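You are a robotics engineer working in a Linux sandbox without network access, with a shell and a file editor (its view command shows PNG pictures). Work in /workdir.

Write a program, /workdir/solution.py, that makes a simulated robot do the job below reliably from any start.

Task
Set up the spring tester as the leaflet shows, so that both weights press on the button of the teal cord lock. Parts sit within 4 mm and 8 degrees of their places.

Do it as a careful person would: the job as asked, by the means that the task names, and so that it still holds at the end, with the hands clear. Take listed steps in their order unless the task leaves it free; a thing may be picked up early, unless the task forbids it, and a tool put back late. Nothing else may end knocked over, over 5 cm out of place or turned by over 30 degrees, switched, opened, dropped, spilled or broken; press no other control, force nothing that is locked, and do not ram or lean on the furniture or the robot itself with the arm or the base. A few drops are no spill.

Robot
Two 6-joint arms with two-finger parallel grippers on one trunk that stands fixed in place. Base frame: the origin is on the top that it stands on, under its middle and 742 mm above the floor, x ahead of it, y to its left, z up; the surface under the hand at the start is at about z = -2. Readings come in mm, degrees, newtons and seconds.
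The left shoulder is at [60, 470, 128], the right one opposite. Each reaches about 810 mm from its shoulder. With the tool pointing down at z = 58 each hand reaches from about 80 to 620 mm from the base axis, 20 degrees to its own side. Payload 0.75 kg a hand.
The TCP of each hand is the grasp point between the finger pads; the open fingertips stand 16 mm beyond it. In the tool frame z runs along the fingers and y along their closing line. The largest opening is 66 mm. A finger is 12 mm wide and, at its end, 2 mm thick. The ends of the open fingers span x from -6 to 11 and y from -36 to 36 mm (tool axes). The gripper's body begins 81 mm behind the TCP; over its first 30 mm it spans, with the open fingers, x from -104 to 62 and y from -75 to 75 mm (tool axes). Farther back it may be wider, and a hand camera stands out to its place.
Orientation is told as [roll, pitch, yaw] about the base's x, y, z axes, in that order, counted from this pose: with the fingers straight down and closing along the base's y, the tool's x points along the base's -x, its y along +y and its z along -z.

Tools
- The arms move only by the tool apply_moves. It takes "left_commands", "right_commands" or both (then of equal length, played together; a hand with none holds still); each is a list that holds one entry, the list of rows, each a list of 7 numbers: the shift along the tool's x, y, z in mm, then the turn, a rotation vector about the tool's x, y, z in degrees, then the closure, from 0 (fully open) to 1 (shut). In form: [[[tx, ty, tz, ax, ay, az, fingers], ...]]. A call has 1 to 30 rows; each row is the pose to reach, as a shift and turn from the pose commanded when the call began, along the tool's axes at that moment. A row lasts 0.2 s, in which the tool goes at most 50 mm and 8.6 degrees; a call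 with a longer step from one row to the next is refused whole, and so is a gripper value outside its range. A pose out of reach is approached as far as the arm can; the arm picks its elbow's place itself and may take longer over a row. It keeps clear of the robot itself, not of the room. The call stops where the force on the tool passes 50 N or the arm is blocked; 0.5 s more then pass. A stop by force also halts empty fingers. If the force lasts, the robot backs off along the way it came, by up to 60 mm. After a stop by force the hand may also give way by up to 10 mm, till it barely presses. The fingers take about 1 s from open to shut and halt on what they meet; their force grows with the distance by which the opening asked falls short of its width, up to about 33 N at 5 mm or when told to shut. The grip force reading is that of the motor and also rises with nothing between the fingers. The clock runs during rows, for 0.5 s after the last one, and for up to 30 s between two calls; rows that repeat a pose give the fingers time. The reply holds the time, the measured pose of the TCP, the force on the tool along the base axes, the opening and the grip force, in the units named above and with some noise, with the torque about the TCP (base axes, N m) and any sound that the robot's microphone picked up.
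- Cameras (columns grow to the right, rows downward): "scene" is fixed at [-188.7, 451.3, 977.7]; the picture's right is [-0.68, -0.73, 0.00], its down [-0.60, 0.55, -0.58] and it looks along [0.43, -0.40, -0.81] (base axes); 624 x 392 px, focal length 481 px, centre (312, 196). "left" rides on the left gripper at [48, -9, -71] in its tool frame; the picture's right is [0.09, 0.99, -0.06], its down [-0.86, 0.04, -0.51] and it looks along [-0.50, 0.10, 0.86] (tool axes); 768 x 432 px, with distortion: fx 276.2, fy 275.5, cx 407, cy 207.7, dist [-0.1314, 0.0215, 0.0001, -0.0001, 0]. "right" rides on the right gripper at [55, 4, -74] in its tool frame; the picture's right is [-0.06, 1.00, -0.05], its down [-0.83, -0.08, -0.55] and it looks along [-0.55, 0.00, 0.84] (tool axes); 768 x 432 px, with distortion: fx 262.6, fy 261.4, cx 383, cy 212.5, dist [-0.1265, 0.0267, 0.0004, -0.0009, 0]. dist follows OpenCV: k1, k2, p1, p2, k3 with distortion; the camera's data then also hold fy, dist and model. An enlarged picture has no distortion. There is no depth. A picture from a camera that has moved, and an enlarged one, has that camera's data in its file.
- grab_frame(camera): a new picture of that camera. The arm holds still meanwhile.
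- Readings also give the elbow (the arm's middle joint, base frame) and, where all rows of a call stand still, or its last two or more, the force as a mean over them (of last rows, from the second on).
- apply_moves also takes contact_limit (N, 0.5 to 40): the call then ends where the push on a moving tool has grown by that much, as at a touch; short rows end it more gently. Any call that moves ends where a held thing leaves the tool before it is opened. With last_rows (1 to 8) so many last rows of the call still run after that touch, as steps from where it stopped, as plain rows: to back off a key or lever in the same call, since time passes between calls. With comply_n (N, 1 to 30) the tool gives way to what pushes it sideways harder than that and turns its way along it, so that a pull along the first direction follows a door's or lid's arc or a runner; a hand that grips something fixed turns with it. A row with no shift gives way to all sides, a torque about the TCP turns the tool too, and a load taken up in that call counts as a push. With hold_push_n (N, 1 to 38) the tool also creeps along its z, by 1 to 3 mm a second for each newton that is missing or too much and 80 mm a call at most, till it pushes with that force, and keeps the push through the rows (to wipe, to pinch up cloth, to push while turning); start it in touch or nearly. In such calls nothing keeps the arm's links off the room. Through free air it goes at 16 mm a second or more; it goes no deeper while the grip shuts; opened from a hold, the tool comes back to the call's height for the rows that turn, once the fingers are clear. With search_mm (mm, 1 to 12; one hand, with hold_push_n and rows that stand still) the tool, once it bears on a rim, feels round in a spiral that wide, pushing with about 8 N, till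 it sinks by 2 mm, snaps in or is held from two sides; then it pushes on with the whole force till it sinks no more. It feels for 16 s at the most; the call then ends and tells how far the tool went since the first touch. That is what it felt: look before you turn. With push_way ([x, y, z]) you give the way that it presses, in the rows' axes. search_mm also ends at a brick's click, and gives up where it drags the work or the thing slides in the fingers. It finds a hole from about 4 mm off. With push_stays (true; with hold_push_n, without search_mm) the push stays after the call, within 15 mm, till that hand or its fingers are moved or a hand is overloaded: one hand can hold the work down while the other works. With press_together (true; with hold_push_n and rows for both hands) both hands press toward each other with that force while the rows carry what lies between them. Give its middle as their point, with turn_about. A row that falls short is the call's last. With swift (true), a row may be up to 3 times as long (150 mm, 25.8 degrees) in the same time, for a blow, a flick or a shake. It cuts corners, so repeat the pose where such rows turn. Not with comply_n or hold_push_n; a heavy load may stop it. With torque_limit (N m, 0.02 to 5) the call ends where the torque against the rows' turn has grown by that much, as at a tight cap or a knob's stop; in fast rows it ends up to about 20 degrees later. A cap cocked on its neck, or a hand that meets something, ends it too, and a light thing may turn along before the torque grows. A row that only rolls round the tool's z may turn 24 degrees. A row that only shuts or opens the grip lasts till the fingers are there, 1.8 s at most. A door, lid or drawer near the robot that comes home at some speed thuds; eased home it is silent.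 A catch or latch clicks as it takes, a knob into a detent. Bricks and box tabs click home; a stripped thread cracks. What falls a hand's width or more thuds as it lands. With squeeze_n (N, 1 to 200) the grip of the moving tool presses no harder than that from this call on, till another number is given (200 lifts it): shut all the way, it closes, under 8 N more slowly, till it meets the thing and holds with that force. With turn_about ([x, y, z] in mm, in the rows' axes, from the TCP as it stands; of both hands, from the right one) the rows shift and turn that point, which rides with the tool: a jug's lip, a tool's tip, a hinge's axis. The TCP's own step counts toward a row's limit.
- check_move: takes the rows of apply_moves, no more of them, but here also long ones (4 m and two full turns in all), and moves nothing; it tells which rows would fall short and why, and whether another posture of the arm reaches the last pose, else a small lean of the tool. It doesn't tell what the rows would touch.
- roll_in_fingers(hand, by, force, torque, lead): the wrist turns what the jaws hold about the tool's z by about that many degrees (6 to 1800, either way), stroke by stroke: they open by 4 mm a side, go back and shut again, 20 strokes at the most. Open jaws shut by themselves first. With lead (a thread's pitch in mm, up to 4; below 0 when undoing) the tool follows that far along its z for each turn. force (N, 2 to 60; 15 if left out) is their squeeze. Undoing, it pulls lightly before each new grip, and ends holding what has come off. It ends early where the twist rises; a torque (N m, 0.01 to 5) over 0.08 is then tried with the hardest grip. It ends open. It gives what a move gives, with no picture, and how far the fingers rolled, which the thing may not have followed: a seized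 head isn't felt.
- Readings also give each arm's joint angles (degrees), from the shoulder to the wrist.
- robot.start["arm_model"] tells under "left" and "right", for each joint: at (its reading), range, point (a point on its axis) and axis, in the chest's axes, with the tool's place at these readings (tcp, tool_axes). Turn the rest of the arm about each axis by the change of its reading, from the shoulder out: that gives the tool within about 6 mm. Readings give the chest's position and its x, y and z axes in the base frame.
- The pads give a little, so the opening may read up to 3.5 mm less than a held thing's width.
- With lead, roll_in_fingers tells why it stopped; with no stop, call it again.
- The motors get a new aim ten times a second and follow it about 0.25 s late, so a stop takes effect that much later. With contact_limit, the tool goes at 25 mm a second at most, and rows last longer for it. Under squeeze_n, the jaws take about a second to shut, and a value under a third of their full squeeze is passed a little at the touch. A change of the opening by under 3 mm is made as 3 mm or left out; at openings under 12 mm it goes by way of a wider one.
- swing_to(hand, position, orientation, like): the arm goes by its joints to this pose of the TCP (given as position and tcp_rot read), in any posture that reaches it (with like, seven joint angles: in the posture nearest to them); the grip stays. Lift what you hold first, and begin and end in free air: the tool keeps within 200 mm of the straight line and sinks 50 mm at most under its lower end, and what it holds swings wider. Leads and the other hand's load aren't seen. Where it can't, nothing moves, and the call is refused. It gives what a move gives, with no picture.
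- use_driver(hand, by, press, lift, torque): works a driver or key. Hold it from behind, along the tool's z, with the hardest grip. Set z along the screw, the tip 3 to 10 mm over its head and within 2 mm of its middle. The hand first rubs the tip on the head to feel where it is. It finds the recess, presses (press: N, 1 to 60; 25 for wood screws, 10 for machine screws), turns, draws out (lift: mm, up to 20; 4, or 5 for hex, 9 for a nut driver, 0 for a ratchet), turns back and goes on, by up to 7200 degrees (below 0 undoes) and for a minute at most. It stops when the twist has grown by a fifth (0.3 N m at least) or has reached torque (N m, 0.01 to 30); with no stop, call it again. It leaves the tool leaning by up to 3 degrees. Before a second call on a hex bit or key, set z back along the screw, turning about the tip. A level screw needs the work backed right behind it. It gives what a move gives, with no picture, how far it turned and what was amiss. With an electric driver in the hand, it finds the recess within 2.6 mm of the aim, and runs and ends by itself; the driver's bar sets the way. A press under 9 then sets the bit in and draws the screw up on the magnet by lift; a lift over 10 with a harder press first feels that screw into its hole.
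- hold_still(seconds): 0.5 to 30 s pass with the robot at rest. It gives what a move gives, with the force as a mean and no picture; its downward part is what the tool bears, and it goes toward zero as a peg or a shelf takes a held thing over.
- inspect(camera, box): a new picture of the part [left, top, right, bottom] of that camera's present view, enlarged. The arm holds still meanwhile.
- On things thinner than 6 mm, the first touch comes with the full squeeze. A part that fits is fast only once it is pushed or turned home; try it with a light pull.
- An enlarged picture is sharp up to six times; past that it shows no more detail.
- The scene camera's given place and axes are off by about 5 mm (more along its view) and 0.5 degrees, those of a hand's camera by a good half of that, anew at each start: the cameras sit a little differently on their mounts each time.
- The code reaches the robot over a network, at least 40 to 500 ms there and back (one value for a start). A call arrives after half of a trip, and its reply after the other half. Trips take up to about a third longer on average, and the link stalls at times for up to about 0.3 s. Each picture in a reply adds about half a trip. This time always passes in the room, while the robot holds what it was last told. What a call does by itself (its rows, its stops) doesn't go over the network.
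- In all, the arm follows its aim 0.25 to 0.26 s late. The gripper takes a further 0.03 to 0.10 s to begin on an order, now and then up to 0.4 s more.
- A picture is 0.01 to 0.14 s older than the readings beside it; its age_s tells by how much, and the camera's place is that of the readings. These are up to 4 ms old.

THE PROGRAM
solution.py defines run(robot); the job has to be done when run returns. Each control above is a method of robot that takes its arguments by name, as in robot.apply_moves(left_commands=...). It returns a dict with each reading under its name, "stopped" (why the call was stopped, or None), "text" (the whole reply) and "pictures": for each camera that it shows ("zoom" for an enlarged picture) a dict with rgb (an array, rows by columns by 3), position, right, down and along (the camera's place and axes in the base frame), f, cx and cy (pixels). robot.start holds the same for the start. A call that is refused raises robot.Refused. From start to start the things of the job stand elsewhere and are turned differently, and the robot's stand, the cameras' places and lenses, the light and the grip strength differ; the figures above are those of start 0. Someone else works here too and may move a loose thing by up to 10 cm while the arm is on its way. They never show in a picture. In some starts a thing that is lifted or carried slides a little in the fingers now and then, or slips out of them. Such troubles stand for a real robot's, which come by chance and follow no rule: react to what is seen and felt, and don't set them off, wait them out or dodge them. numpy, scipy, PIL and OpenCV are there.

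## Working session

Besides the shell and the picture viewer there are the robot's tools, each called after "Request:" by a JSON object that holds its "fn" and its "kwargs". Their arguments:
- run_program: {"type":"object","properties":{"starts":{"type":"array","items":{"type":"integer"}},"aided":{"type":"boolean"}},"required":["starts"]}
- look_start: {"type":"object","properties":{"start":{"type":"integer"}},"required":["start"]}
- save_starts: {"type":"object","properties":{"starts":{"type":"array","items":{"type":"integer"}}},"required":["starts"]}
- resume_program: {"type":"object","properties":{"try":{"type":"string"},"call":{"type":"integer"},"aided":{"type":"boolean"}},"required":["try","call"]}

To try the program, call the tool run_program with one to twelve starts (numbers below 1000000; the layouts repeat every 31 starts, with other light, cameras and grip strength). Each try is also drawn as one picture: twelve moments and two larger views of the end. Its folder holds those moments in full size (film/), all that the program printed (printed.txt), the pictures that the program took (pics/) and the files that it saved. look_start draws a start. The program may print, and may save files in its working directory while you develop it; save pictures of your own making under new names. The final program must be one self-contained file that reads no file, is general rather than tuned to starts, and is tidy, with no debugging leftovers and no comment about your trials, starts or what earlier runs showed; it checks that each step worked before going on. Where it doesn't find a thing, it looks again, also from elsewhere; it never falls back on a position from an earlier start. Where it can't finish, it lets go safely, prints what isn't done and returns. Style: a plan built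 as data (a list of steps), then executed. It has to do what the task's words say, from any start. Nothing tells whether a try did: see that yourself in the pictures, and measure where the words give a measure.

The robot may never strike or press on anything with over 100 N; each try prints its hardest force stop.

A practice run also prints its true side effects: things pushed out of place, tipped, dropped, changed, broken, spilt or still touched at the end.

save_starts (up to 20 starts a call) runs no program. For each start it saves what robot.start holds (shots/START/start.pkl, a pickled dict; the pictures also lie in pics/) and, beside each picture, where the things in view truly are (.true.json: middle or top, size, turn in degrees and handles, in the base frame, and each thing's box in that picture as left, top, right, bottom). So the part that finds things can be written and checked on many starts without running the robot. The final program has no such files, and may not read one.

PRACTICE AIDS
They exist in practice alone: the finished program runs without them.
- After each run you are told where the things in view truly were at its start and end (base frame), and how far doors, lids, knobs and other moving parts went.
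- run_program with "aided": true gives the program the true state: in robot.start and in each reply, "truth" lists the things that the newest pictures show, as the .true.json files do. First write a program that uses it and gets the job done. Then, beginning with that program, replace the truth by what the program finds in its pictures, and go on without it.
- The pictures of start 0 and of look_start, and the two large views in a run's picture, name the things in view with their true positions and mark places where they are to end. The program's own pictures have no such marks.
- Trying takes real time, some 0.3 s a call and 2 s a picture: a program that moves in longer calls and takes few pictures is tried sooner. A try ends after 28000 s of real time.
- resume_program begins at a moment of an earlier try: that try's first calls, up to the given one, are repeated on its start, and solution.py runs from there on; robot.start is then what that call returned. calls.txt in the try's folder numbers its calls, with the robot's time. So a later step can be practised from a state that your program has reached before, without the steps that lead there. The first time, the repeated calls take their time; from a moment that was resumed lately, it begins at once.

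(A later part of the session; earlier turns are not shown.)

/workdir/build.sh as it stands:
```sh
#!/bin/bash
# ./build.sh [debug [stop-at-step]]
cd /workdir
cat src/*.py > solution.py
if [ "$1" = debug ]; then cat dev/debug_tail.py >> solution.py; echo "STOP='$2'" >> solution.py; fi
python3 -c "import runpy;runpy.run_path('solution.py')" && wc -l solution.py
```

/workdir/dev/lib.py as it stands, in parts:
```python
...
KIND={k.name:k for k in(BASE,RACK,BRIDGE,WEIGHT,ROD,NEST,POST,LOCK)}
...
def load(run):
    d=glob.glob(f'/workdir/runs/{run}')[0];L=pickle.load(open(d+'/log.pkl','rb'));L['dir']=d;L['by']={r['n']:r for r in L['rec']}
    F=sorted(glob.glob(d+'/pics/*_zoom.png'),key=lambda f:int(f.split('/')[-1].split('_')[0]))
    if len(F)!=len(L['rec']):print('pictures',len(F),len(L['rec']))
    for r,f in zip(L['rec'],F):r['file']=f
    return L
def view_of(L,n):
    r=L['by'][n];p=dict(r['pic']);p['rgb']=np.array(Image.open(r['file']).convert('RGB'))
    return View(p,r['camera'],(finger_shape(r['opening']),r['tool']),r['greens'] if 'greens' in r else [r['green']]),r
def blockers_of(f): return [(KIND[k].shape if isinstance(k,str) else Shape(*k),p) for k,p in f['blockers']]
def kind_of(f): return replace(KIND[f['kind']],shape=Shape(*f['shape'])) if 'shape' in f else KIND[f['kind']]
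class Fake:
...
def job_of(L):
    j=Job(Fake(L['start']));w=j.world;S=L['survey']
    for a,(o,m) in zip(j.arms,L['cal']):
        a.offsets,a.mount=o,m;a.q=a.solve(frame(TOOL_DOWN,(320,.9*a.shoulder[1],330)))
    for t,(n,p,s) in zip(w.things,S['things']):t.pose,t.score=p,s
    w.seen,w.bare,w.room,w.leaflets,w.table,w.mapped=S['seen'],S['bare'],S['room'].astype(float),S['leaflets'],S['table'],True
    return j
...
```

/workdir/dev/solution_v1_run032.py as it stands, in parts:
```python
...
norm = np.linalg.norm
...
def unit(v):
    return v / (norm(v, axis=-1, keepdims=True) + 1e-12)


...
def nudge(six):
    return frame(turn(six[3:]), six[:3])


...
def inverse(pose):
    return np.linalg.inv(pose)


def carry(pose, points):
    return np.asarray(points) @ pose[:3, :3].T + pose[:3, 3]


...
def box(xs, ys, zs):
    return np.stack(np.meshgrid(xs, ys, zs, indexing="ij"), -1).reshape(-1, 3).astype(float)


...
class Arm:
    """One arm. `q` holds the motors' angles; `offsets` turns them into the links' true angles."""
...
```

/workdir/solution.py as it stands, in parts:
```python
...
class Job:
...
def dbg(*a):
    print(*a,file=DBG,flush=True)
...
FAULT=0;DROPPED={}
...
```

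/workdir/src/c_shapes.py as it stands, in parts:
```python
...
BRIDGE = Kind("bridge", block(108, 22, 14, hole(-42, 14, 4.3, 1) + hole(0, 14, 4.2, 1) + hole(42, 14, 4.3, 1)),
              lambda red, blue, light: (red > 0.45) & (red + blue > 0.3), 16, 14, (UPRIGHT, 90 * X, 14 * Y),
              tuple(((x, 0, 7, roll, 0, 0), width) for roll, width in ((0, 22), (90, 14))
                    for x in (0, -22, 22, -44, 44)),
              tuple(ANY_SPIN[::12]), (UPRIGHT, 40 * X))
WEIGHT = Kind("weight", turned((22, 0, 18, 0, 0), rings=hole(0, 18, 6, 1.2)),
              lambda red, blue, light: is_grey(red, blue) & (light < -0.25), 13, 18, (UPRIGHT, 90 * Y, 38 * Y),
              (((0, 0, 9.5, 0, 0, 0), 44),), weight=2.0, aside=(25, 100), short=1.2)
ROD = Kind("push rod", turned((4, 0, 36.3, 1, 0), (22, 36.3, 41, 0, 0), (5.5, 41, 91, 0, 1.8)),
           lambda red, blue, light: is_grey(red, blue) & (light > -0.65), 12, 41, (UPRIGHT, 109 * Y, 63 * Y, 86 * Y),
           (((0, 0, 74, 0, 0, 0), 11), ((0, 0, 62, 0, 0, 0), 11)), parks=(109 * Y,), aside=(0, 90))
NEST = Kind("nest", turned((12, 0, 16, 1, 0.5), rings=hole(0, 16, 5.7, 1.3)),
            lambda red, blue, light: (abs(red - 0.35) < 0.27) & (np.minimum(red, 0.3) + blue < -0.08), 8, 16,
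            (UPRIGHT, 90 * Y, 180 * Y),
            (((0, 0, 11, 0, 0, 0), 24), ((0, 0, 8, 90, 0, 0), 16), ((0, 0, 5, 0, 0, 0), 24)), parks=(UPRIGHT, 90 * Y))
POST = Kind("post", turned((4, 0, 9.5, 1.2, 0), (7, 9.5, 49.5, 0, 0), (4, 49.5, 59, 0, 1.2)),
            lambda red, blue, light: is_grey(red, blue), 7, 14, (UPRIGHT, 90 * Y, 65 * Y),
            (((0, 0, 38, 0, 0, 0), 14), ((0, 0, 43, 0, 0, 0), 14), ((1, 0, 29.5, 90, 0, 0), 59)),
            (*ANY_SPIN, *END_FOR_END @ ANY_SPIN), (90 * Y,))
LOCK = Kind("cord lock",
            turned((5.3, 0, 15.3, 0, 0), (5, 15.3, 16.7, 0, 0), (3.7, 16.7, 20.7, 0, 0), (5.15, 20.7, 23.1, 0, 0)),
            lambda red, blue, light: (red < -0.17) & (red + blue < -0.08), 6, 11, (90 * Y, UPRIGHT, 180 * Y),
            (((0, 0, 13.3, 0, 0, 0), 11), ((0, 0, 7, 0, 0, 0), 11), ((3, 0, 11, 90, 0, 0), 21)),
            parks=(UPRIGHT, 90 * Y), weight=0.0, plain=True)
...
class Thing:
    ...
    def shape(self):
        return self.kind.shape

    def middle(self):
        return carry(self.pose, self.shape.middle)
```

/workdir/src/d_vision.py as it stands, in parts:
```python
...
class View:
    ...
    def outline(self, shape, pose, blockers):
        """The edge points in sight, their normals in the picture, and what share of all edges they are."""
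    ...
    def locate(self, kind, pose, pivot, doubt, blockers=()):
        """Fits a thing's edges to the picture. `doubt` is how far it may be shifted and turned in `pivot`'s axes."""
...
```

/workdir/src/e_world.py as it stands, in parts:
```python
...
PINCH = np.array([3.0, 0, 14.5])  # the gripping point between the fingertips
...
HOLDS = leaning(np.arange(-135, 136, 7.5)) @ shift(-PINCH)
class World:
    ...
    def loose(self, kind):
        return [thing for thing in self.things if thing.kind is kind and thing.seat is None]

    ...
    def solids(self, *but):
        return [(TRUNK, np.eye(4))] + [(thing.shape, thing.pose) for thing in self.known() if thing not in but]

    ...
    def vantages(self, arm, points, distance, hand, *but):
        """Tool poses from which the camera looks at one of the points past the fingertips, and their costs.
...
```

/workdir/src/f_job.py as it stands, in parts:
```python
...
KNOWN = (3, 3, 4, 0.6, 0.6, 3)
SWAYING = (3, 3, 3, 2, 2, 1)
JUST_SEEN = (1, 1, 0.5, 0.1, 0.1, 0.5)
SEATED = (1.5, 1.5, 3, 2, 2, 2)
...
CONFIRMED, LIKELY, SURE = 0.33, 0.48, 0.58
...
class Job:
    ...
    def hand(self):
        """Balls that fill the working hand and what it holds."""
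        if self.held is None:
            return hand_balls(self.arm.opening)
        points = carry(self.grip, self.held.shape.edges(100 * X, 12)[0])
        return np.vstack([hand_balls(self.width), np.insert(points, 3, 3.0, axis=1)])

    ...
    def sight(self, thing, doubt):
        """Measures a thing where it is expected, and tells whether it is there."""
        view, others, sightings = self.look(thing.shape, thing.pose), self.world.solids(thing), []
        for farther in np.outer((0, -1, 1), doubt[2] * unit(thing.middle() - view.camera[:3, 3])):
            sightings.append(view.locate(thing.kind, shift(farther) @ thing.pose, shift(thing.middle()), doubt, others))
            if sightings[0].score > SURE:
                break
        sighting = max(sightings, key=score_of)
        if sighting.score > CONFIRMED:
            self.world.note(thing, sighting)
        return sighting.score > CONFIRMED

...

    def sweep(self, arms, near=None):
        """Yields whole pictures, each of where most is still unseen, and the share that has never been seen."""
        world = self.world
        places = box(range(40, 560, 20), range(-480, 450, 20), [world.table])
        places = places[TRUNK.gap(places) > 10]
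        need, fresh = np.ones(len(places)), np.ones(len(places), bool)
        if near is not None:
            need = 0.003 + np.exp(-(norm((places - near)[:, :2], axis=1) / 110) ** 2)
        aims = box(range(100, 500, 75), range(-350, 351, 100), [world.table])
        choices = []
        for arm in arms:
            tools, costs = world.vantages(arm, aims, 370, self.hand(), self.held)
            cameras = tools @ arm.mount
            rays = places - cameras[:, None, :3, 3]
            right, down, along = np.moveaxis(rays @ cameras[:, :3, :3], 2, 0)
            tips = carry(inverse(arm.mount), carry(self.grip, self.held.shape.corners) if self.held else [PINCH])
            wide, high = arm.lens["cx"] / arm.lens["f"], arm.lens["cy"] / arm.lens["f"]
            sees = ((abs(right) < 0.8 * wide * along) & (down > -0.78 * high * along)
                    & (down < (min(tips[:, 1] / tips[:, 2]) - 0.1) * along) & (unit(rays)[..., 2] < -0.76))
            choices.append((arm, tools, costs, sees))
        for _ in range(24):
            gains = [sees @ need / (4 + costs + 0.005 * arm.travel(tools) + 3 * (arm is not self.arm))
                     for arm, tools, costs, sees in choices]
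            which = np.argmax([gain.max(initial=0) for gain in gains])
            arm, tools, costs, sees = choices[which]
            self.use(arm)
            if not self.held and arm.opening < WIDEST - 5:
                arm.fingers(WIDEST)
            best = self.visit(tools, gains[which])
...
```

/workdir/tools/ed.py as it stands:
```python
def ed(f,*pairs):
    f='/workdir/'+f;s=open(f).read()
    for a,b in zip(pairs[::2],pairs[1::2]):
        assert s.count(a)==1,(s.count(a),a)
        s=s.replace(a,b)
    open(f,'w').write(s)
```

View /workdir/v/a.png

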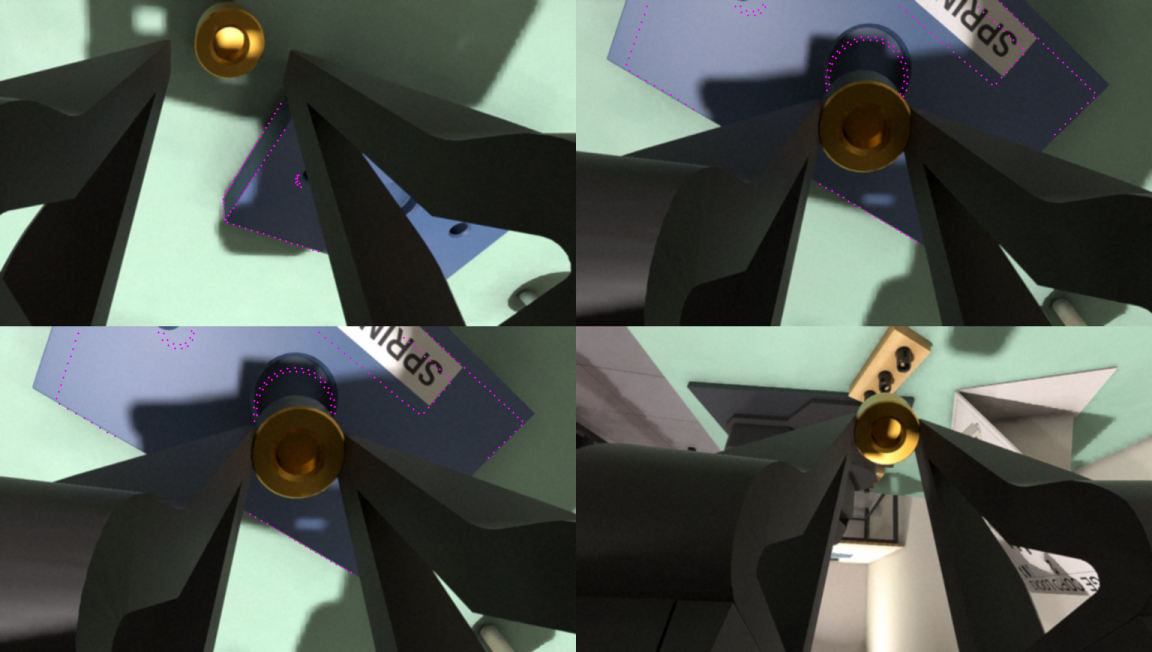

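```bash
cd /workdir; cat > dev/tband.py <<'E'
exec(open('/workdir/dev/lib.py').read())
rows=[]
for f in glob.glob('/workdir/shots/*/start.pkl'):
    s=pickle.load(open(f,'rb'))
    for side in('left','right'):
        a=Arm(Fake(s),side);t=carry(inverse(a.mount),PINCH);h,w=np.shape(a.lens['rgb'])[:2]
        rows.append((t[1]/t[2]-.1+.78*a.lens['cy']/a.lens['f'],a.lens['cy']/a.lens['f'],a.lens['cx']/a.lens['f'],t[1]/t[2],t[0]/t[2],w,h,int(f.split('/')[-2]),side=='left'))
r=np.array(sorted(rows));print(len(r));print(r[:14]);print(np.percentile(r,[0,5,10,25,50,75,100],axis=0))
E
python3 dev/tband.py
```

```text
314
[[   0.22    0.59    1.07   -0.14    0.    768.    432.   1082.      0.  ]
 [   0.27    0.72    1.29   -0.19    0.02  768.    432.     20.      1.  ]
 [   0.27    0.76    1.32   -0.22   -0.03  768.    432.   1020.      1.  ]
 [   0.28    0.54    0.91   -0.05   -0.07  768.    432.     13.      1.  ]
 [   0.28    0.72    1.28   -0.19   -0.07  768.    432.   1000.      1.  ]
 [   0.28    0.73    1.3    -0.19    0.08  768.    432.     29.      1.  ]
 [   0.28    0.79    1.33   -0.23    0.02  768.    432.   1096.      1.  ]
 [   0.28    0.72    1.25   -0.18   -0.09  768.    432.     63.      0.  ]
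 [   0.29    0.75    1.25   -0.19    0.04  768.    432.   1029.      0.  ]
 [   0.3     0.69    1.21   -0.14    0.02  768.    432.      6.      0.  ]
 [   0.3     0.7     1.18   -0.14    0.07  768.    432.   1021.      0.  ]
 [   0.3     0.73    1.31   -0.17    0.07  768.    432.   1110.      1.  ]
 [   0.3     0.61    1.05   -0.07    0.05  768.    432.   1041.      0.  ]
 [   0.3     0.65    1.16   -0.1    -0.04  768.    432.   1045.      1.  ]]
[[   0.22    0.54    0.91   -0.23   -0.12  768.    432.      0.      0.  ]
 [   0.32    0.72    1.26   -0.19   -0.08  768.    432.      7.65    0.  ]
 [   0.35    0.75    1.31   -0.19   -0.07  768.    432.     15.3     0.  ]
 [   0.41    0.8     1.42   -0.15   -0.03  768.    432.   1002.      0.  ]
 [   0.46    0.86    1.51   -0.1     0.    768.    432.   1041.      0.5 ]
 [   0.52    0.91    1.61   -0.06    0.05  768.    432.   1080.      1.  ]
 [   0.7     1.05    1.87    0.03    0.14  768.    432.   1119.      1.  ]]
```

```bash
cd /workdir; cat > dev/tsight.py <<'E'
exec(open('/workdir/dev/lib.py').read())
TN={'base':'tester base','rack':'tester rack','bridge':'guide bridge','weight':'ring weight','push rod':'push rod','nest':'brass nest','post':'tester post','cord lock':'cord lock'}
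rows=[];tot=0
for f in sorted(glob.glob('/workdir/runs/0[2-4]*/log.pkl')):
    try:L=pickle.load(open(f,'rb'))
    except Exception:continue
    for r in L['rec']:
        F=r['fits']
        if not F or tuple(F[0]['doubt']) not in(KNOWN,SWAYING,SEATED,JUST_SEEN):continue
        tot+=1
        if len(F)!=3:continue
        s=np.array([x['score'] for x in F]);b=s.argmax()
        if b==0 or s[b]<CONFIRMED:continue
        k=KIND[F[0]['kind']];mid={'cord lock':8*Z,'base':9*Z}.get(k.name,k.shape.middle)
        m=[carry(x['pose'],mid) for x in F]
        if norm(m[0]-m[b])<1.2:continue
        c=[x['centre'] for x in r['truth'] or () if x['name']==TN[k.name]]
        e=[min((p-np.array(x) for x in c),key=norm) if c else np.zeros(3) for p in m]
        rows.append((s[b]-s[0],f.split('/')[-2],r['n'],k.name,tuple(F[0]['doubt'])[:3],s[0],m[0]-carry(F[0]['start'],mid),m[b]-carry(F[0]['start'],mid),e[0],e[b]))
print(tot,len(rows))
for r in sorted(rows,key=lambda r:r[0]):print('%.2f'%r[0],*r[1:5],'%.2f'%r[5],*[x.round(1) for x in r[6:]])
E
python3 dev/tsight.py | sed 's/  */ /g; s/\[ /[/g' | cut -c1-150 | head -90
```

```text
3277 22
0.00 031_start139 436 base (3, 3, 4) 0.55 [0. 0.1 -0.3] [1.2 -0.1 -0.3] [0. 0. 0.] [0. 0. 0.]
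0.00 044_start169 178 base (3, 3, 4) 0.40 [0.8 -4.9 -3.2] [0.8 -5.7 -4.5] [-6. -8.3 -3.6] [-6. -9.1 -4.9]
0.00 030_start110 148 rack (3, 3, 4) 0.57 [0.8 0.8 0.4] [1.9 0.5 -2. ] [0. 0. 0.] [0. 0. 0.]
0.01 027_start79 166 rack (3, 3, 4) 0.55 [1.6 0.5 0.9] [2.4 0.1 -1.4] [11.1 -2.2 1.3] [11.9 -2.6 -0.9]
0.01 042_start1048 448 weight (3, 3, 4) 0.48 [-0.5 -0. 1.8] [-0.6 1.3 0.2] [0. 0. 0.] [0. 0. 0.]
0.02 027_start78 296 cord lock (1.5, 1.5, 3) 0.56 [-0.5 0.6 -0.3] [-1.8 1.5 -0.6] [7. -2.3 1.1] [5.7 -1.4 0.7]
0.04 047_start2029 276 base (3, 3, 4) 0.41 [1.3 -6.7 -5.4] [1.5 -8. -7. ] [1.8 -9. -7.1] [2. -10.3 -8.6]
0.05 042_start1082 249 cord lock (1.5, 1.5, 3) 0.34 [-0. -0. -0.1] [2.2 0.2 -0.5] [0. 0. 0.] [0. 0. 0.]
0.05 047_start2029 707 base (3, 3, 4) 0.30 [2.1 1.9 -0.7] [0.8 3.7 1.3] [4.1 -8.3 -9.2] [2.8 -6.6 -7.2]
0.11 030_start110 264 rack (3, 3, 4) 0.56 [2.4 -0.9 3.1] [-2.2 0.2 3.5] [0. 0. 0.] [0. 0. 0.]
0.12 027_start95 889 push rod (3, 3, 4) 0.24 [2.4 -3.6 -6.6] [3.7 -1.6 -6.9] [3.2 6.8 2.9] [4.6 8.7 2.6]
0.12 035_start21 452 weight (3, 3, 4) 0.57 [-0.3 -0.1 7.3] [-1.1 0.5 8.8] [1.1 0.5 -1.9] [0.3 1.1 -0.5]
0.17 027_start74 1000 post (3, 3, 4) 0.50 [0. 0.2 0.5] [-0. 0.5 -2.9] [-2.1 -5.7 -0. ] [-2.1 -5.4 -3.4]
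0.18 042_start1044 309 rack (3, 3, 4) 0.35 [0.7 -1.3 -0.6] [-4.5 6. -2.3] [0. 0. 0.] [0. 0. 0.]
0.18 031_start134 425 weight (3, 3, 4) 0.45 [1.8 0.5 4.9] [2.5 0.5 6. ] [0. 0. 0.] [0. 0. 0.]
0.18 027_start80 935 push rod (3, 3, 3) 0.42 [1.4 -0.7 0.7] [-0.1 0.3 0.2] [1.4 -4.2 0.2] [-0.1 -3.3 -0.3]
0.24 031_start141 413 base (1, 1, 0.5) 0.53 [-2.3 2.6 -0.3] [0.8 -1.1 -0. ] [0. 0. 0.] [0. 0. 0.]
0.31 030_start126 252 rack (3, 3, 4) 0.54 [1.6 -2.2 1.5] [-2.5 -0.6 5.2] [0. 0. 0.] [0. 0. 0.]
0.32 027_start74 403 rack (3, 3, 4) 0.53 [3.2 -0.2 2. ] [-0.5 0.9 1.3] [0.9 -2.7 0.3] [-2.8 -1.6 -0.5]
0.33 035_start52 478 weight (3, 3, 4) 0.36 [0.4 -0.3 5.3] [-2.2 0.6 9.6] [3. 0.2 -4.5] [0.4 1. -0.2]
0.34 047_start2029 761 base (3, 3, 4) 0.33 [-1.4 1.8 2.7] [-1.8 4.8 5.5] [1.4 -4.8 -4.6] [1. -1.7 -1.8]
0.38 029_start106 519 weight (3, 3, 4) 0.15 [2.4 6.7 2.5] [1.8 9. 7.5] [-3.4 -3.4 -6. ] [-4. -1. -1.]
```

```bash
cd /workdir; cat > dev/tsight2.py <<'E'
exec(open('/workdir/dev/lib.py').read())
from multiprocessing import Pool
TN={'base':'tester base','rack':'tester rack','bridge':'guide bridge','weight':'ring weight','push rod':'push rod','nest':'brass nest','post':'tester post','cord lock':'cord lock'}
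def one(d):
    out=[]
    try:L=load(d)
    except Exception:return out
    for r in L['rec']:
        F=r['fits']
        if not F or tuple(F[0]['doubt']) not in(KNOWN,SWAYING,SEATED) or 'file' not in r:continue
        f=F[0];k=kind_of(f);bl=blockers_of(f)
        v,_=view_of(L,r['n']);share=v.outline(k.shape,f['start'],bl)[2]
        row=[d,r['n'],k.name,tuple(f['doubt'])[:3],share]
        if share<.27:
            b=max(F,key=lambda f:f['score']);mid={'cord lock':8*Z,'base':9*Z}.get(k.name,k.shape.middle)
            s=v.locate(k,f['start'],f['pivot'],np.minimum(f['doubt'],(3,3,.5,9,9,9)),bl)
            row+=['%.2f %.2f'%(b['score'],s.score),(carry(b['pose'],mid)-carry(f['start'],mid)).round(1),(carry(s.pose,mid)-carry(f['start'],mid)).round(1)]
            c=[x['centre'] for x in r['truth'] or () if x['name']==TN[k.name]]
            if c:row+=['true',min((np.array(x)-carry(f['start'],mid) for x in c),key=norm).round(1)]
        out.append(row)
    return out
D=[f.split('/')[-2] for f in sorted(glob.glob('/workdir/runs/0[34]*/log.pkl'))]
with Pool(4) as p:R=sum(p.map(one,D),[])
import collections
G=collections.defaultdict(list)
for r in R:G[r[2],r[3]].append(r[4])
for k,v in G.items():print(k,len(v),np.percentile(v,[0,2,10,50]))
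for r in R:
    if len(r)>5:print(*r[:4],'%.2f'%r[4],*r[5:])
E
nproc; timeout 550 python3 dev/tsight2.py 2>&1 | grep -v ^pictures | sed 's/  */ /g; s/\[ /[/g' | cut -c1-150 | head -70
```

```text
2
('nest', (3, 3, 4)) 53 [0.81 0.87 1. 1. ]
('base', (3, 3, 4)) 333 [0. 0.16 0.26 0.66]
('nest', (1.5, 1.5, 3)) 44 [0.84 0.84 0.85 0.85]
('cord lock', (3, 3, 4)) 114 [0.68 0.79 1. 1. ]
('cord lock', (1.5, 1.5, 3)) 44 [0.8 0.83 0.83 0.83]
('post', (3, 3, 4)) 100 [0.81 0.81 0.82 0.99]
('rack', (3, 3, 4)) 104 [0.17 0.37 0.5 0.71]
('post', (1.5, 1.5, 3)) 88 [0.94 0.94 0.96 1. ]
('bridge', (3, 3, 4)) 54 [0.32 0.35 0.67 1. ]
('bridge', (1.5, 1.5, 3)) 44 [0.66 0.7 0.83 1. ]
('push rod', (3, 3, 4)) 46 [0.65 0.91 0.99 1. ]
('push rod', (1.5, 1.5, 3)) 88 [0.93 0.94 0.95 0.98]
('weight', (3, 3, 4)) 114 [0.23 0.71 1. 1. ]
('push rod', (3, 3, 3)) 176 [0.21 0.24 0.44 0.69]
('weight', (1.5, 1.5, 3)) 88 [0.57 0.76 0.86 0.89]
030_start107 330 base (3, 3, 4) 0.25 0.87 0.87 [0.8 0. 0.1] [0.8 0. 0.1]
030_start108 375 base (3, 3, 4) 0.27 0.94 0.94 [-0.2 -0.2 0.2] [-0.2 -0.2 0.2]
030_start109 182 base (3, 3, 4) 0.06 0.17 0.16 [-2. 3.3 -3. ] [0.3 2. -0. ]
030_start110 148 rack (3, 3, 4) 0.17 0.57 0.58 [1.9 0.5 -2. ] [1. 0.7 0. ]
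030_start111 361 base (3, 3, 4) 0.18 0.64 0.65 [-0.5 -0.1 -0.6] [-0.5 -0.1 -0.5]
030_start112 389 base (3, 3, 4) 0.24 0.86 0.86 [0.2 -0.5 0.4] [0.2 -0.5 0.4]
030_start124 338 base (3, 3, 4) 0.22 0.75 0.75 [-0.1 0.1 0.3] [-0.1 0.1 0.3]
030_start125 385 base (3, 3, 4) 0.22 0.73 0.74 [0.2 0.1 1.1] [0.2 0.1 0.9]
030_start127 511 push rod (3, 3, 3) 0.24 0.83 0.82 [-0.3 0.8 0.7] [-0.3 0.6 0.3]
030_start129 356 base (3, 3, 4) 0.18 0.66 0.66 [0.3 -0.8 -0.3] [0.3 -0.8 -0.3]
031_start130 374 base (3, 3, 4) 0.26 0.88 0.88 [-0.2 0.5 -0.5] [-0.1 0.5 -0.5]
031_start132 419 base (3, 3, 4) 0.17 0.59 0.59 [-0.1 -0.7 -0.4] [-0.1 -0.7 -0.3]
031_start133 386 base (3, 3, 4) 0.19 0.71 0.71 [0.4 -0.1 -0.2] [0.4 -0.1 -0.2]
031_start134 359 base (3, 3, 4) 0.25 0.90 0.90 [0. -0.6 -0.2] [0. -0.6 -0.2]
031_start135 358 base (3, 3, 4) 0.19 0.58 0.57 [0.1 -0.1 -0.1] [0.2 0.1 -0.2]
031_start136 347 base (3, 3, 4) 0.26 0.78 0.78 [-1. -0.1 0.2] [-1. -0.1 0.2]
031_start136 385 base (3, 3, 4) 0.17 0.65 0.64 [0.2 -0.2 -0.5] [0.2 -0.2 -0.5]
031_start137 373 base (3, 3, 4) 0.23 0.81 0.81 [0.3 -0.4 0.3] [0.3 -0.4 0.3]
031_start138 164 base (3, 3, 4) 0.15 0.38 0.37 [1. -1.4 1.2] [1.1 -1.7 0.5]
031_start139 436 base (3, 3, 4) 0.15 0.55 0.55 [1.2 -0.1 -0.3] [0.1 0.1 -0.2]
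031_start139 579 push rod (3, 3, 3) 0.23 0.68 0.66 [0.9 -1.1 0.3] [0.9 -1.1 0.1]
031_start140 189 base (3, 3, 4) 0.10 0.33 0.32 [-1.6 1.9 -1.2] [-1.1 1.2 -0.2]
031_start140 193 base (3, 3, 4) 0.00 0.00 0.00 [0. 0. 0.] [0. 0. 0.]
031_start140 364 base (3, 3, 4) 0.24 0.81 0.81 [-0.9 -0.4 0.6] [-0.9 -0.4 0.5]
031_start141 178 rack (3, 3, 4) 0.18 0.62 0.62 [-0.8 -0.7 -0.1] [-0.9 -0.6 -0. ]
031_start141 387 base (3, 3, 4) 0.22 0.64 0.63 [0.3 0.3 -0.8] [0.3 0.3 -0.7]
035_start21 350 base (3, 3, 4) 0.24 0.90 0.90 [0.2 -0.2 -0.4] [0.2 -0.2 -0.3] true [-0.3 -2.2 -0.4]
035_start26 392 base (3, 3, 4) 0.26 0.91 0.91 [-0. 0.1 0.3] [-0. 0.1 0.2] true [5. 0.2 -0.9]
035_start26 605 push rod (3, 3, 3) 0.24 0.83 0.83 [-0.3 0. 0.2] [-0.2 0.1 0.1] true [3.5 0.4 -2.7]
035_start52 372 base (3, 3, 4) 0.26 0.88 0.88 [-0.2 -0.2 -0.1] [-0.2 -0.2 -0.1] true [-0.8 -1.6 -0.1]
035_start56 373 base (3, 3, 4) 0.23 0.85 0.84 [-0.6 -0.7 0.6] [-0.6 -0.7 0.6] true [-9.2 -5.2 1.2]
042_start1013 449 base (3, 3, 4) 0.27 0.93 0.92 [-0.3 -0. 0.5] [-0.3 -0. 0.5]
042_start1013 471 base (3, 3, 4) 0.21 0.79 0.79 [-0.6 0. -0. ] [-0.6 0. -0. ]
042_start1017 368 base (3, 3, 4) 0.24 0.79 0.79 [-1. -0.8 0.1] [-1. -0.8 0.1]
042_start1021 351 base (3, 3, 4) 0.18 0.64 0.63 [0.3 -0.2 -0.1] [0.3 -0.2 -0.1]
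042_start1027 350 base (3, 3, 4) 0.23 0.86 0.85 [-0.9 -0.9 0.1] [-0.9 -0.9 0.1]
042_start1044 399 base (3, 3, 4) 0.24 0.86 0.85 [-0.1 -0.1 -0.1] [-0.1 -0.1 -0. ]
042_start1048 148 weight (3, 3, 4) 0.23 0.77 0.59 [3.3 0.5 3.7] [3.4 1.2 0.7]
042_start1048 336 base (3, 3, 4) 0.18 0.65 0.65 [0.1 -0.2 -0.3] [0.1 -0.2 -0.3]
042_start1056 436 base (3, 3, 4) 0.24 0.83 0.83 [-0.7 0.2 -0.3] [-0.7 0.2 -0.3]
042_start1074 357 base (3, 3, 4) 0.21 0.75 0.75 [0.4 0.2 -0.2] [0.4 0.2 -0.2]
042_start1082 172 base (3, 3, 4) 0.18 0.50 0.50 [-0.8 1.1 -0.1] [-0.8 1.1 -0.1]
042_start1082 348 base (3, 3, 4) 0.14 0.49 0.51 [0.7 0.6 -0.9] [0.8 0.3 -0.1]
042_start1082 465 push rod (3, 3, 3) 0.21 0.58 0.58 [0.3 -2.7 -0. ] [0.3 -2.7 -0. ]
042_start1082 489 push rod (3, 3, 3) 0.24 0.67 0.67 [0. 0.6 -1.7] [-0. 0.6 -0.8]
044_start169 178 base (3, 3, 4) 0.16 0.40 0.37 [0.8 -5.7 -4.5] [0.5 -1.7 -0.3] true [6.8 3.5 0.4]
044_start83 371 base (3, 3, 4) 0.26 0.93 0.93 [0.3 0.1 0.3] [0.3 0.1 0.3] true [4.6 3.5 -0.3]
047_start2029 276 base (3, 3, 4) 0.14 0.45 0.39 [1.5 -8. -7. ] [0.4 -2.2 -0.5] true [-0.5 2.3 1.6]
```

```bash
cd /workdir; cat > /tmp/e1.py <<'E'
exec(open('/workdir/tools/ed.py').read())
ed('src/f_job.py',
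'''self.world.solids(thing), []
        for farther''','''self.world.solids(thing), []
        if view.outline(thing.shape, thing.pose, others)[2] < 0.2:  # a mere corner doesn't tell how far down it is
            doubt = (*doubt[:2], 0.5, *doubt[3:])
        for farther''',
'''    def sweep(self, arms, near=None):''','''    def coverage(self, arm, tools, places):
        """Which places (columns) the camera sees well from each tool pose (rows), past the fingers and their load."""
        cameras = tools @ arm.mount
        rays = unit(places - cameras[:, None, :3, 3])
        right, down, along = np.moveaxis(rays @ cameras[:, :3, :3], 2, 0)
        side, top = 0.8 * arm.lens["cx"] / arm.lens["f"], -0.78 * arm.lens["cy"] / arm.lens["f"]
        tip = carry(inverse(arm.mount), PINCH)
        bottom = max(tip[1] / tip[2] - 0.1, top + 0.25)
        sees = (abs(right) < side * along) & (down > top * along) & (down < bottom * along) & (rays[..., 2] < -0.76)
        if self.held:
            corners = carry(inverse(arm.mount) @ self.grip, self.held.shape.corners)
            low, high = (corners / corners[:, 2:]).min(0) - 0.1, (corners / corners[:, 2:]).max(0) + 0.1
            sees &= (down < low[1] * along) | (right < low[0] * along) | (right > high[0] * along)
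        return sees

    def sweep(self, arms, near=None):''',
'''            cameras = tools @ arm.mount
            rays = places - cameras[:, None, :3, 3]
            right, down, along = np.moveaxis(rays @ cameras[:, :3, :3], 2, 0)
            tips = carry(inverse(arm.mount), carry(self.grip, self.held.shape.corners) if self.held else [PINCH])
            wide, high = arm.lens["cx"] / arm.lens["f"], arm.lens["cy"] / arm.lens["f"]
            sees = ((abs(right) < 0.8 * wide * along) & (down > -0.78 * high * along)
                    & (down < (min(tips[:, 1] / tips[:, 2]) - 0.1) * along) & (unit(rays)[..., 2] < -0.76))
            choices.append((arm, tools, costs, sees))
''','''            choices.append((arm, tools, costs, self.coverage(arm, tools, places)))
''',
'tries=7','tries=9')
E
python3 /tmp/e1.py; ./build.sh debug
cat > dev/tcover.py <<'E'
exec(open('/workdir/dev/lib.py').read())
for run in('047_start2029','042_start1082','042_start1013'):
  L=load(run);j=job_of(L);w=j.world;w.workers=j.arms
  for arm in j.arms:
    j.arm=arm;out=[]
    for k in(NEST,LOCK,POST,BRIDGE,ROD,WEIGHT):
      for tilt in (16,18,20):
        j.held=w.loose(k)[0];g,j.width=k.grips[0];j.grip=inverse(nudge(g)@HOLDS[tilt])
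        aims = box(range(100, 500, 75), range(-350, 351, 100), [w.table])
        tools,costs=w.vantages(arm,aims,370,j.hand(),j.held)
        s=j.coverage(arm,tools,w.base.middle()[None]);out.append(int(s.sum()))
    print(run,arm.side,len(tools),out)
E
python3 dev/tcover.py
```

```text
1564 solution.py
047_start2029 left 571 [46, 46, 46, 51, 51, 51, 50, 51, 51, 37, 32, 32, 36, 35, 33, 25, 25, 26]
047_start2029 right 713 [22, 22, 22, 22, 22, 22, 22, 22, 22, 15, 15, 15, 22, 18, 16, 22, 22, 22]
042_start1082 left 553 [85, 86, 85, 99, 95, 93, 92, 88, 85, 60, 50, 43, 73, 63, 55, 60, 56, 56]
042_start1082 right 762 [42, 39, 39, 44, 44, 44, 42, 40, 39, 37, 37, 33, 37, 37, 37, 31, 32, 32]
042_start1013 left 582 [128, 124, 124, 140, 140, 139, 138, 131, 125, 70, 64, 64, 107, 91, 71, 99, 96, 96]
042_start1013 right 760 [12, 12, 12, 12, 12, 12, 12, 12, 11, 10, 10, 10, 11, 11, 10, 11, 11, 11]
```

```bash
cd /workdir; cat > dev/lose_tail.py <<'E'
_sight0=Job.sight;LOST=set()
def _losing(job,thing,doubt):
    if job.held is not None and thing is job.holder and job.held not in LOST:
        LOST.add(job.held);dbg('  FAULT lose holder');return False
    return _sight0(job,thing,doubt)
Job.sight=_losing
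E
./build.sh debug; cat dev/lose_tail.py >> solution.py
```

```text
1564 solution.py
```

Request:
{"fn": "run_program", "kwargs": {"starts": [2029,1082,1020], "aided": true}}

```text
start 2029: the program ran to its end; ended at 1710 s after 854 calls; force stops 0; side effects: none; picture: runs/048_start2029/film.png
truly, at the start (base frame, mm): tester base middle [142.0, 212.0, -1.0], turned 163.0 degrees; brass nest middle [58.0, 273.0, -2.0], turned 68.0 degrees; cord lock middle [154.0, 67.0, -5.0], turned 168.0 degrees; tester post middle [288.0, 412.0, 32.0], turned 129.0 degrees; tester post middle [337.0, 408.0, 32.0], turned 7.0 degrees; guide bridge middle [223.0, -118.0, -3.0], turned 154.0 degrees; push rod middle [281.0, 131.0, 36.0], turned 142.0 degrees; ring weight middle [312.0, 258.0, -1.0], turned 161.0 degrees; ring weight middle [281.0, 4.0, -1.0], turned 163.0 degrees; leaflet middle [375.0, -515.0, 123.0], turned -73.0 degrees; barrel rack middle [119.0, -312.0, -1.0], turned -117.0 degrees; tester rack middle [309.0, 368.0, 1.0], turned -94.0 degrees
truly, at the end (base frame, mm): tester base middle [142.0, 212.0, -1.0], turned 163.0 degrees; brass nest middle [143.0, 212.0, 10.0], turned 72.0 degrees; cord lock middle [143.0, 212.0, 18.0], turned -2.0 degrees; tester post middle [102.0, 224.0, 28.0], turned -14.0 degrees; tester post middle [183.0, 200.0, 28.0], turned -56.0 degrees; guide bridge middle [143.0, 212.0, 55.0], turned -17.0 degrees; push rod middle [143.0, 212.0, 76.0], turned 55.0 degrees; ring weight middle [143.0, 212.0, 81.0], turned 73.0 degrees; ring weight middle [143.0, 212.0, 99.0], turned 178.0 degrees; leaflet middle [369.0, -519.0, 123.0], turned -72.0 degrees; tester rack middle [309.0, 368.0,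 1.0], turned -94.0 degrees; teal lock button middle [143.0, 212.0, 28.0], slid to 1.3 (shut 0.0, open 4.0)
truly, parts that move: teal lock button slides from 0 (shut) to 4 (open) mm: -0 at the start, -0 to 1.3 on the way, 1.3 at the end
push rod through the bridge: the base is not where it is seen from afar
push rod through the bridge: the left arm stopped: stopped in row 4 (left hand): the held thing left the tool; the commanded pose is now the measured one
push rod through the bridge: the right arm stopped: stopped in row 9 (right hand): the held thing left the tool; the commanded pose is now the measured one
The spring tester is set up.

start 1082: the program ran to its end; ended at 1285 s after 560 calls; force stops 0; side effects: none; picture: runs/048_start1082/film.png
truly, at the start (base frame, mm): tester base middle [310.0, 67.0, 2.0], turned -102.0 degrees; brass nest middle [235.0, -28.0, 1.0], turned -9.0 degrees; cord lock middle [190.0, -30.0, -2.0], turned -106.0 degrees; tester post middle [236.0, 310.0, 35.0], turned -47.0 degrees; tester post middle [269.0, 273.0, 35.0], turned -37.0 degrees; guide bridge middle [304.0, -242.0, 0.0], turned 75.0 degrees; push rod middle [134.0, 97.0, 38.0], turned 92.0 degrees; ring weight middle [225.0, -175.0, 2.0], turned -44.0 degrees; ring weight middle [296.0, -56.0, 2.0], turned -55.0 degrees; tester rack middle [221.0, 264.0, 4.0], turned -139.0 degrees; leaflet middle [570.0, -28.0, 125.0], turned -81.0 degrees
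truly, at the end (base frame, mm): tester base middle [310.0, 67.0, 2.0], turned -102.0 degrees; brass nest middle [310.0, 68.0, 13.0], turned 5.0 degrees; cord lock middle [310.0, 68.0, 20.0], turned 48.0 degrees; tester post middle [301.0, 26.0, 31.0], turned -99.0 degrees; tester post middle [319.0, 108.0, 31.0], turned -51.0 degrees; guide bridge middle [310.0, 67.0, 58.0], turned -102.0 degrees; push rod middle [309.0, 66.0, 79.0], turned 122.0 degrees; ring weight middle [308.0, 65.0, 102.0], turned -172.0 degrees; ring weight middle [308.0, 66.0, 84.0], turned -84.0 degrees; large lock barrel middle [235.0, -475.0, 18.0], turned -83.0 degrees; large lock barrel middle [260.0, -503.0, 18.0], turned -38.0 degrees; large lock barrel middle [209.0, -447.0, 18.0], turned -23.0 degrees; barrel rack middle [235.0, -475.0, 2.0], turned -48.0 degrees; tester rack middle [221.0, 264.0, 4.0], turned -139.0 degrees; leaflet middle [513.0, -644.0, 125.0], turned -108.0 degrees
truly, parts that move: teal lock button slides from 0 (shut) to 4 (open) mm: -0 at the start, -0 to 1.2 on the way, 1.2 at the end
bridge onto the posts: the right arm stopped: stopped in row 8 (right hand): the held thing left the tool; the commanded pose is now the measured one
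The spring tester is set up.

start 1020: the program ran to its end; ended at 1104 s after 553 calls; force stops 0; side effects: none; picture: runs/048_start1020/film.png
truly, at the start (base frame, mm): tester base middle [310.0, 67.0, 2.0], turned -102.0 degrees; brass nest middle [235.0, -28.0, 1.0], turned -9.0 degrees; cord lock middle [190.0, -30.0, -2.0], turned -106.0 degrees; tester post middle [236.0, 310.0, 35.0], turned -47.0 degrees; tester post middle [269.0, 273.0, 35.0], turned -37.0 degrees; guide bridge middle [304.0, -242.0, 0.0], turned 75.0 degrees; push rod middle [134.0, 97.0, 38.0], turned 92.0 degrees; ring weight middle [225.0, -175.0, 2.0], turned -44.0 degrees; ring weight middle [296.0, -56.0, 2.0], turned -55.0 degrees; leaflet middle [570.0, -28.0, 125.0], turned -81.0 degrees; tester rack middle [221.0, 264.0, 4.0], turned -139.0 degrees
truly, at the end (base frame, mm): tester base middle [310.0, 67.0, 2.0], turned -102.0 degrees; brass nest middle [310.0, 68.0, 13.0], turned -5.0 degrees; cord lock middle [310.0, 68.0, 20.0], turned 32.0 degrees; tester post middle [301.0, 26.0, 31.0], turned -29.0 degrees; tester post middle [319.0, 108.0, 31.0], turned -60.0 degrees; guide bridge middle [310.0, 67.0, 58.0], turned 78.0 degrees; push rod middle [310.0, 66.0, 79.0], turned 128.0 degrees; ring weight middle [309.0, 66.0, 102.0], turned 139.0 degrees; ring weight middle [310.0, 66.0, 84.0], turned -84.0 degrees; large lock barrel middle [235.0, -475.0, 18.0], turned -83.0 degrees; large lock barrel middle [260.0, -503.0, 18.0], turned -38.0 degrees; large lock barrel middle [209.0, -447.0, 18.0], turned -23.0 degrees; barrel rack middle [235.0, -475.0, 2.0], turned -48.0 degrees; tester rack middle [220.0, 264.0, 4.0], turned -138.0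 degrees; leaflet middle [513.0, -644.0, 125.0], turned -108.0 degrees
truly, parts that move: teal lock button slides from 0 (shut) to 4 (open) mm: -0 at the start, -0 to 1.2 on the way, 1.2 at the end
The spring tester is set up.
```

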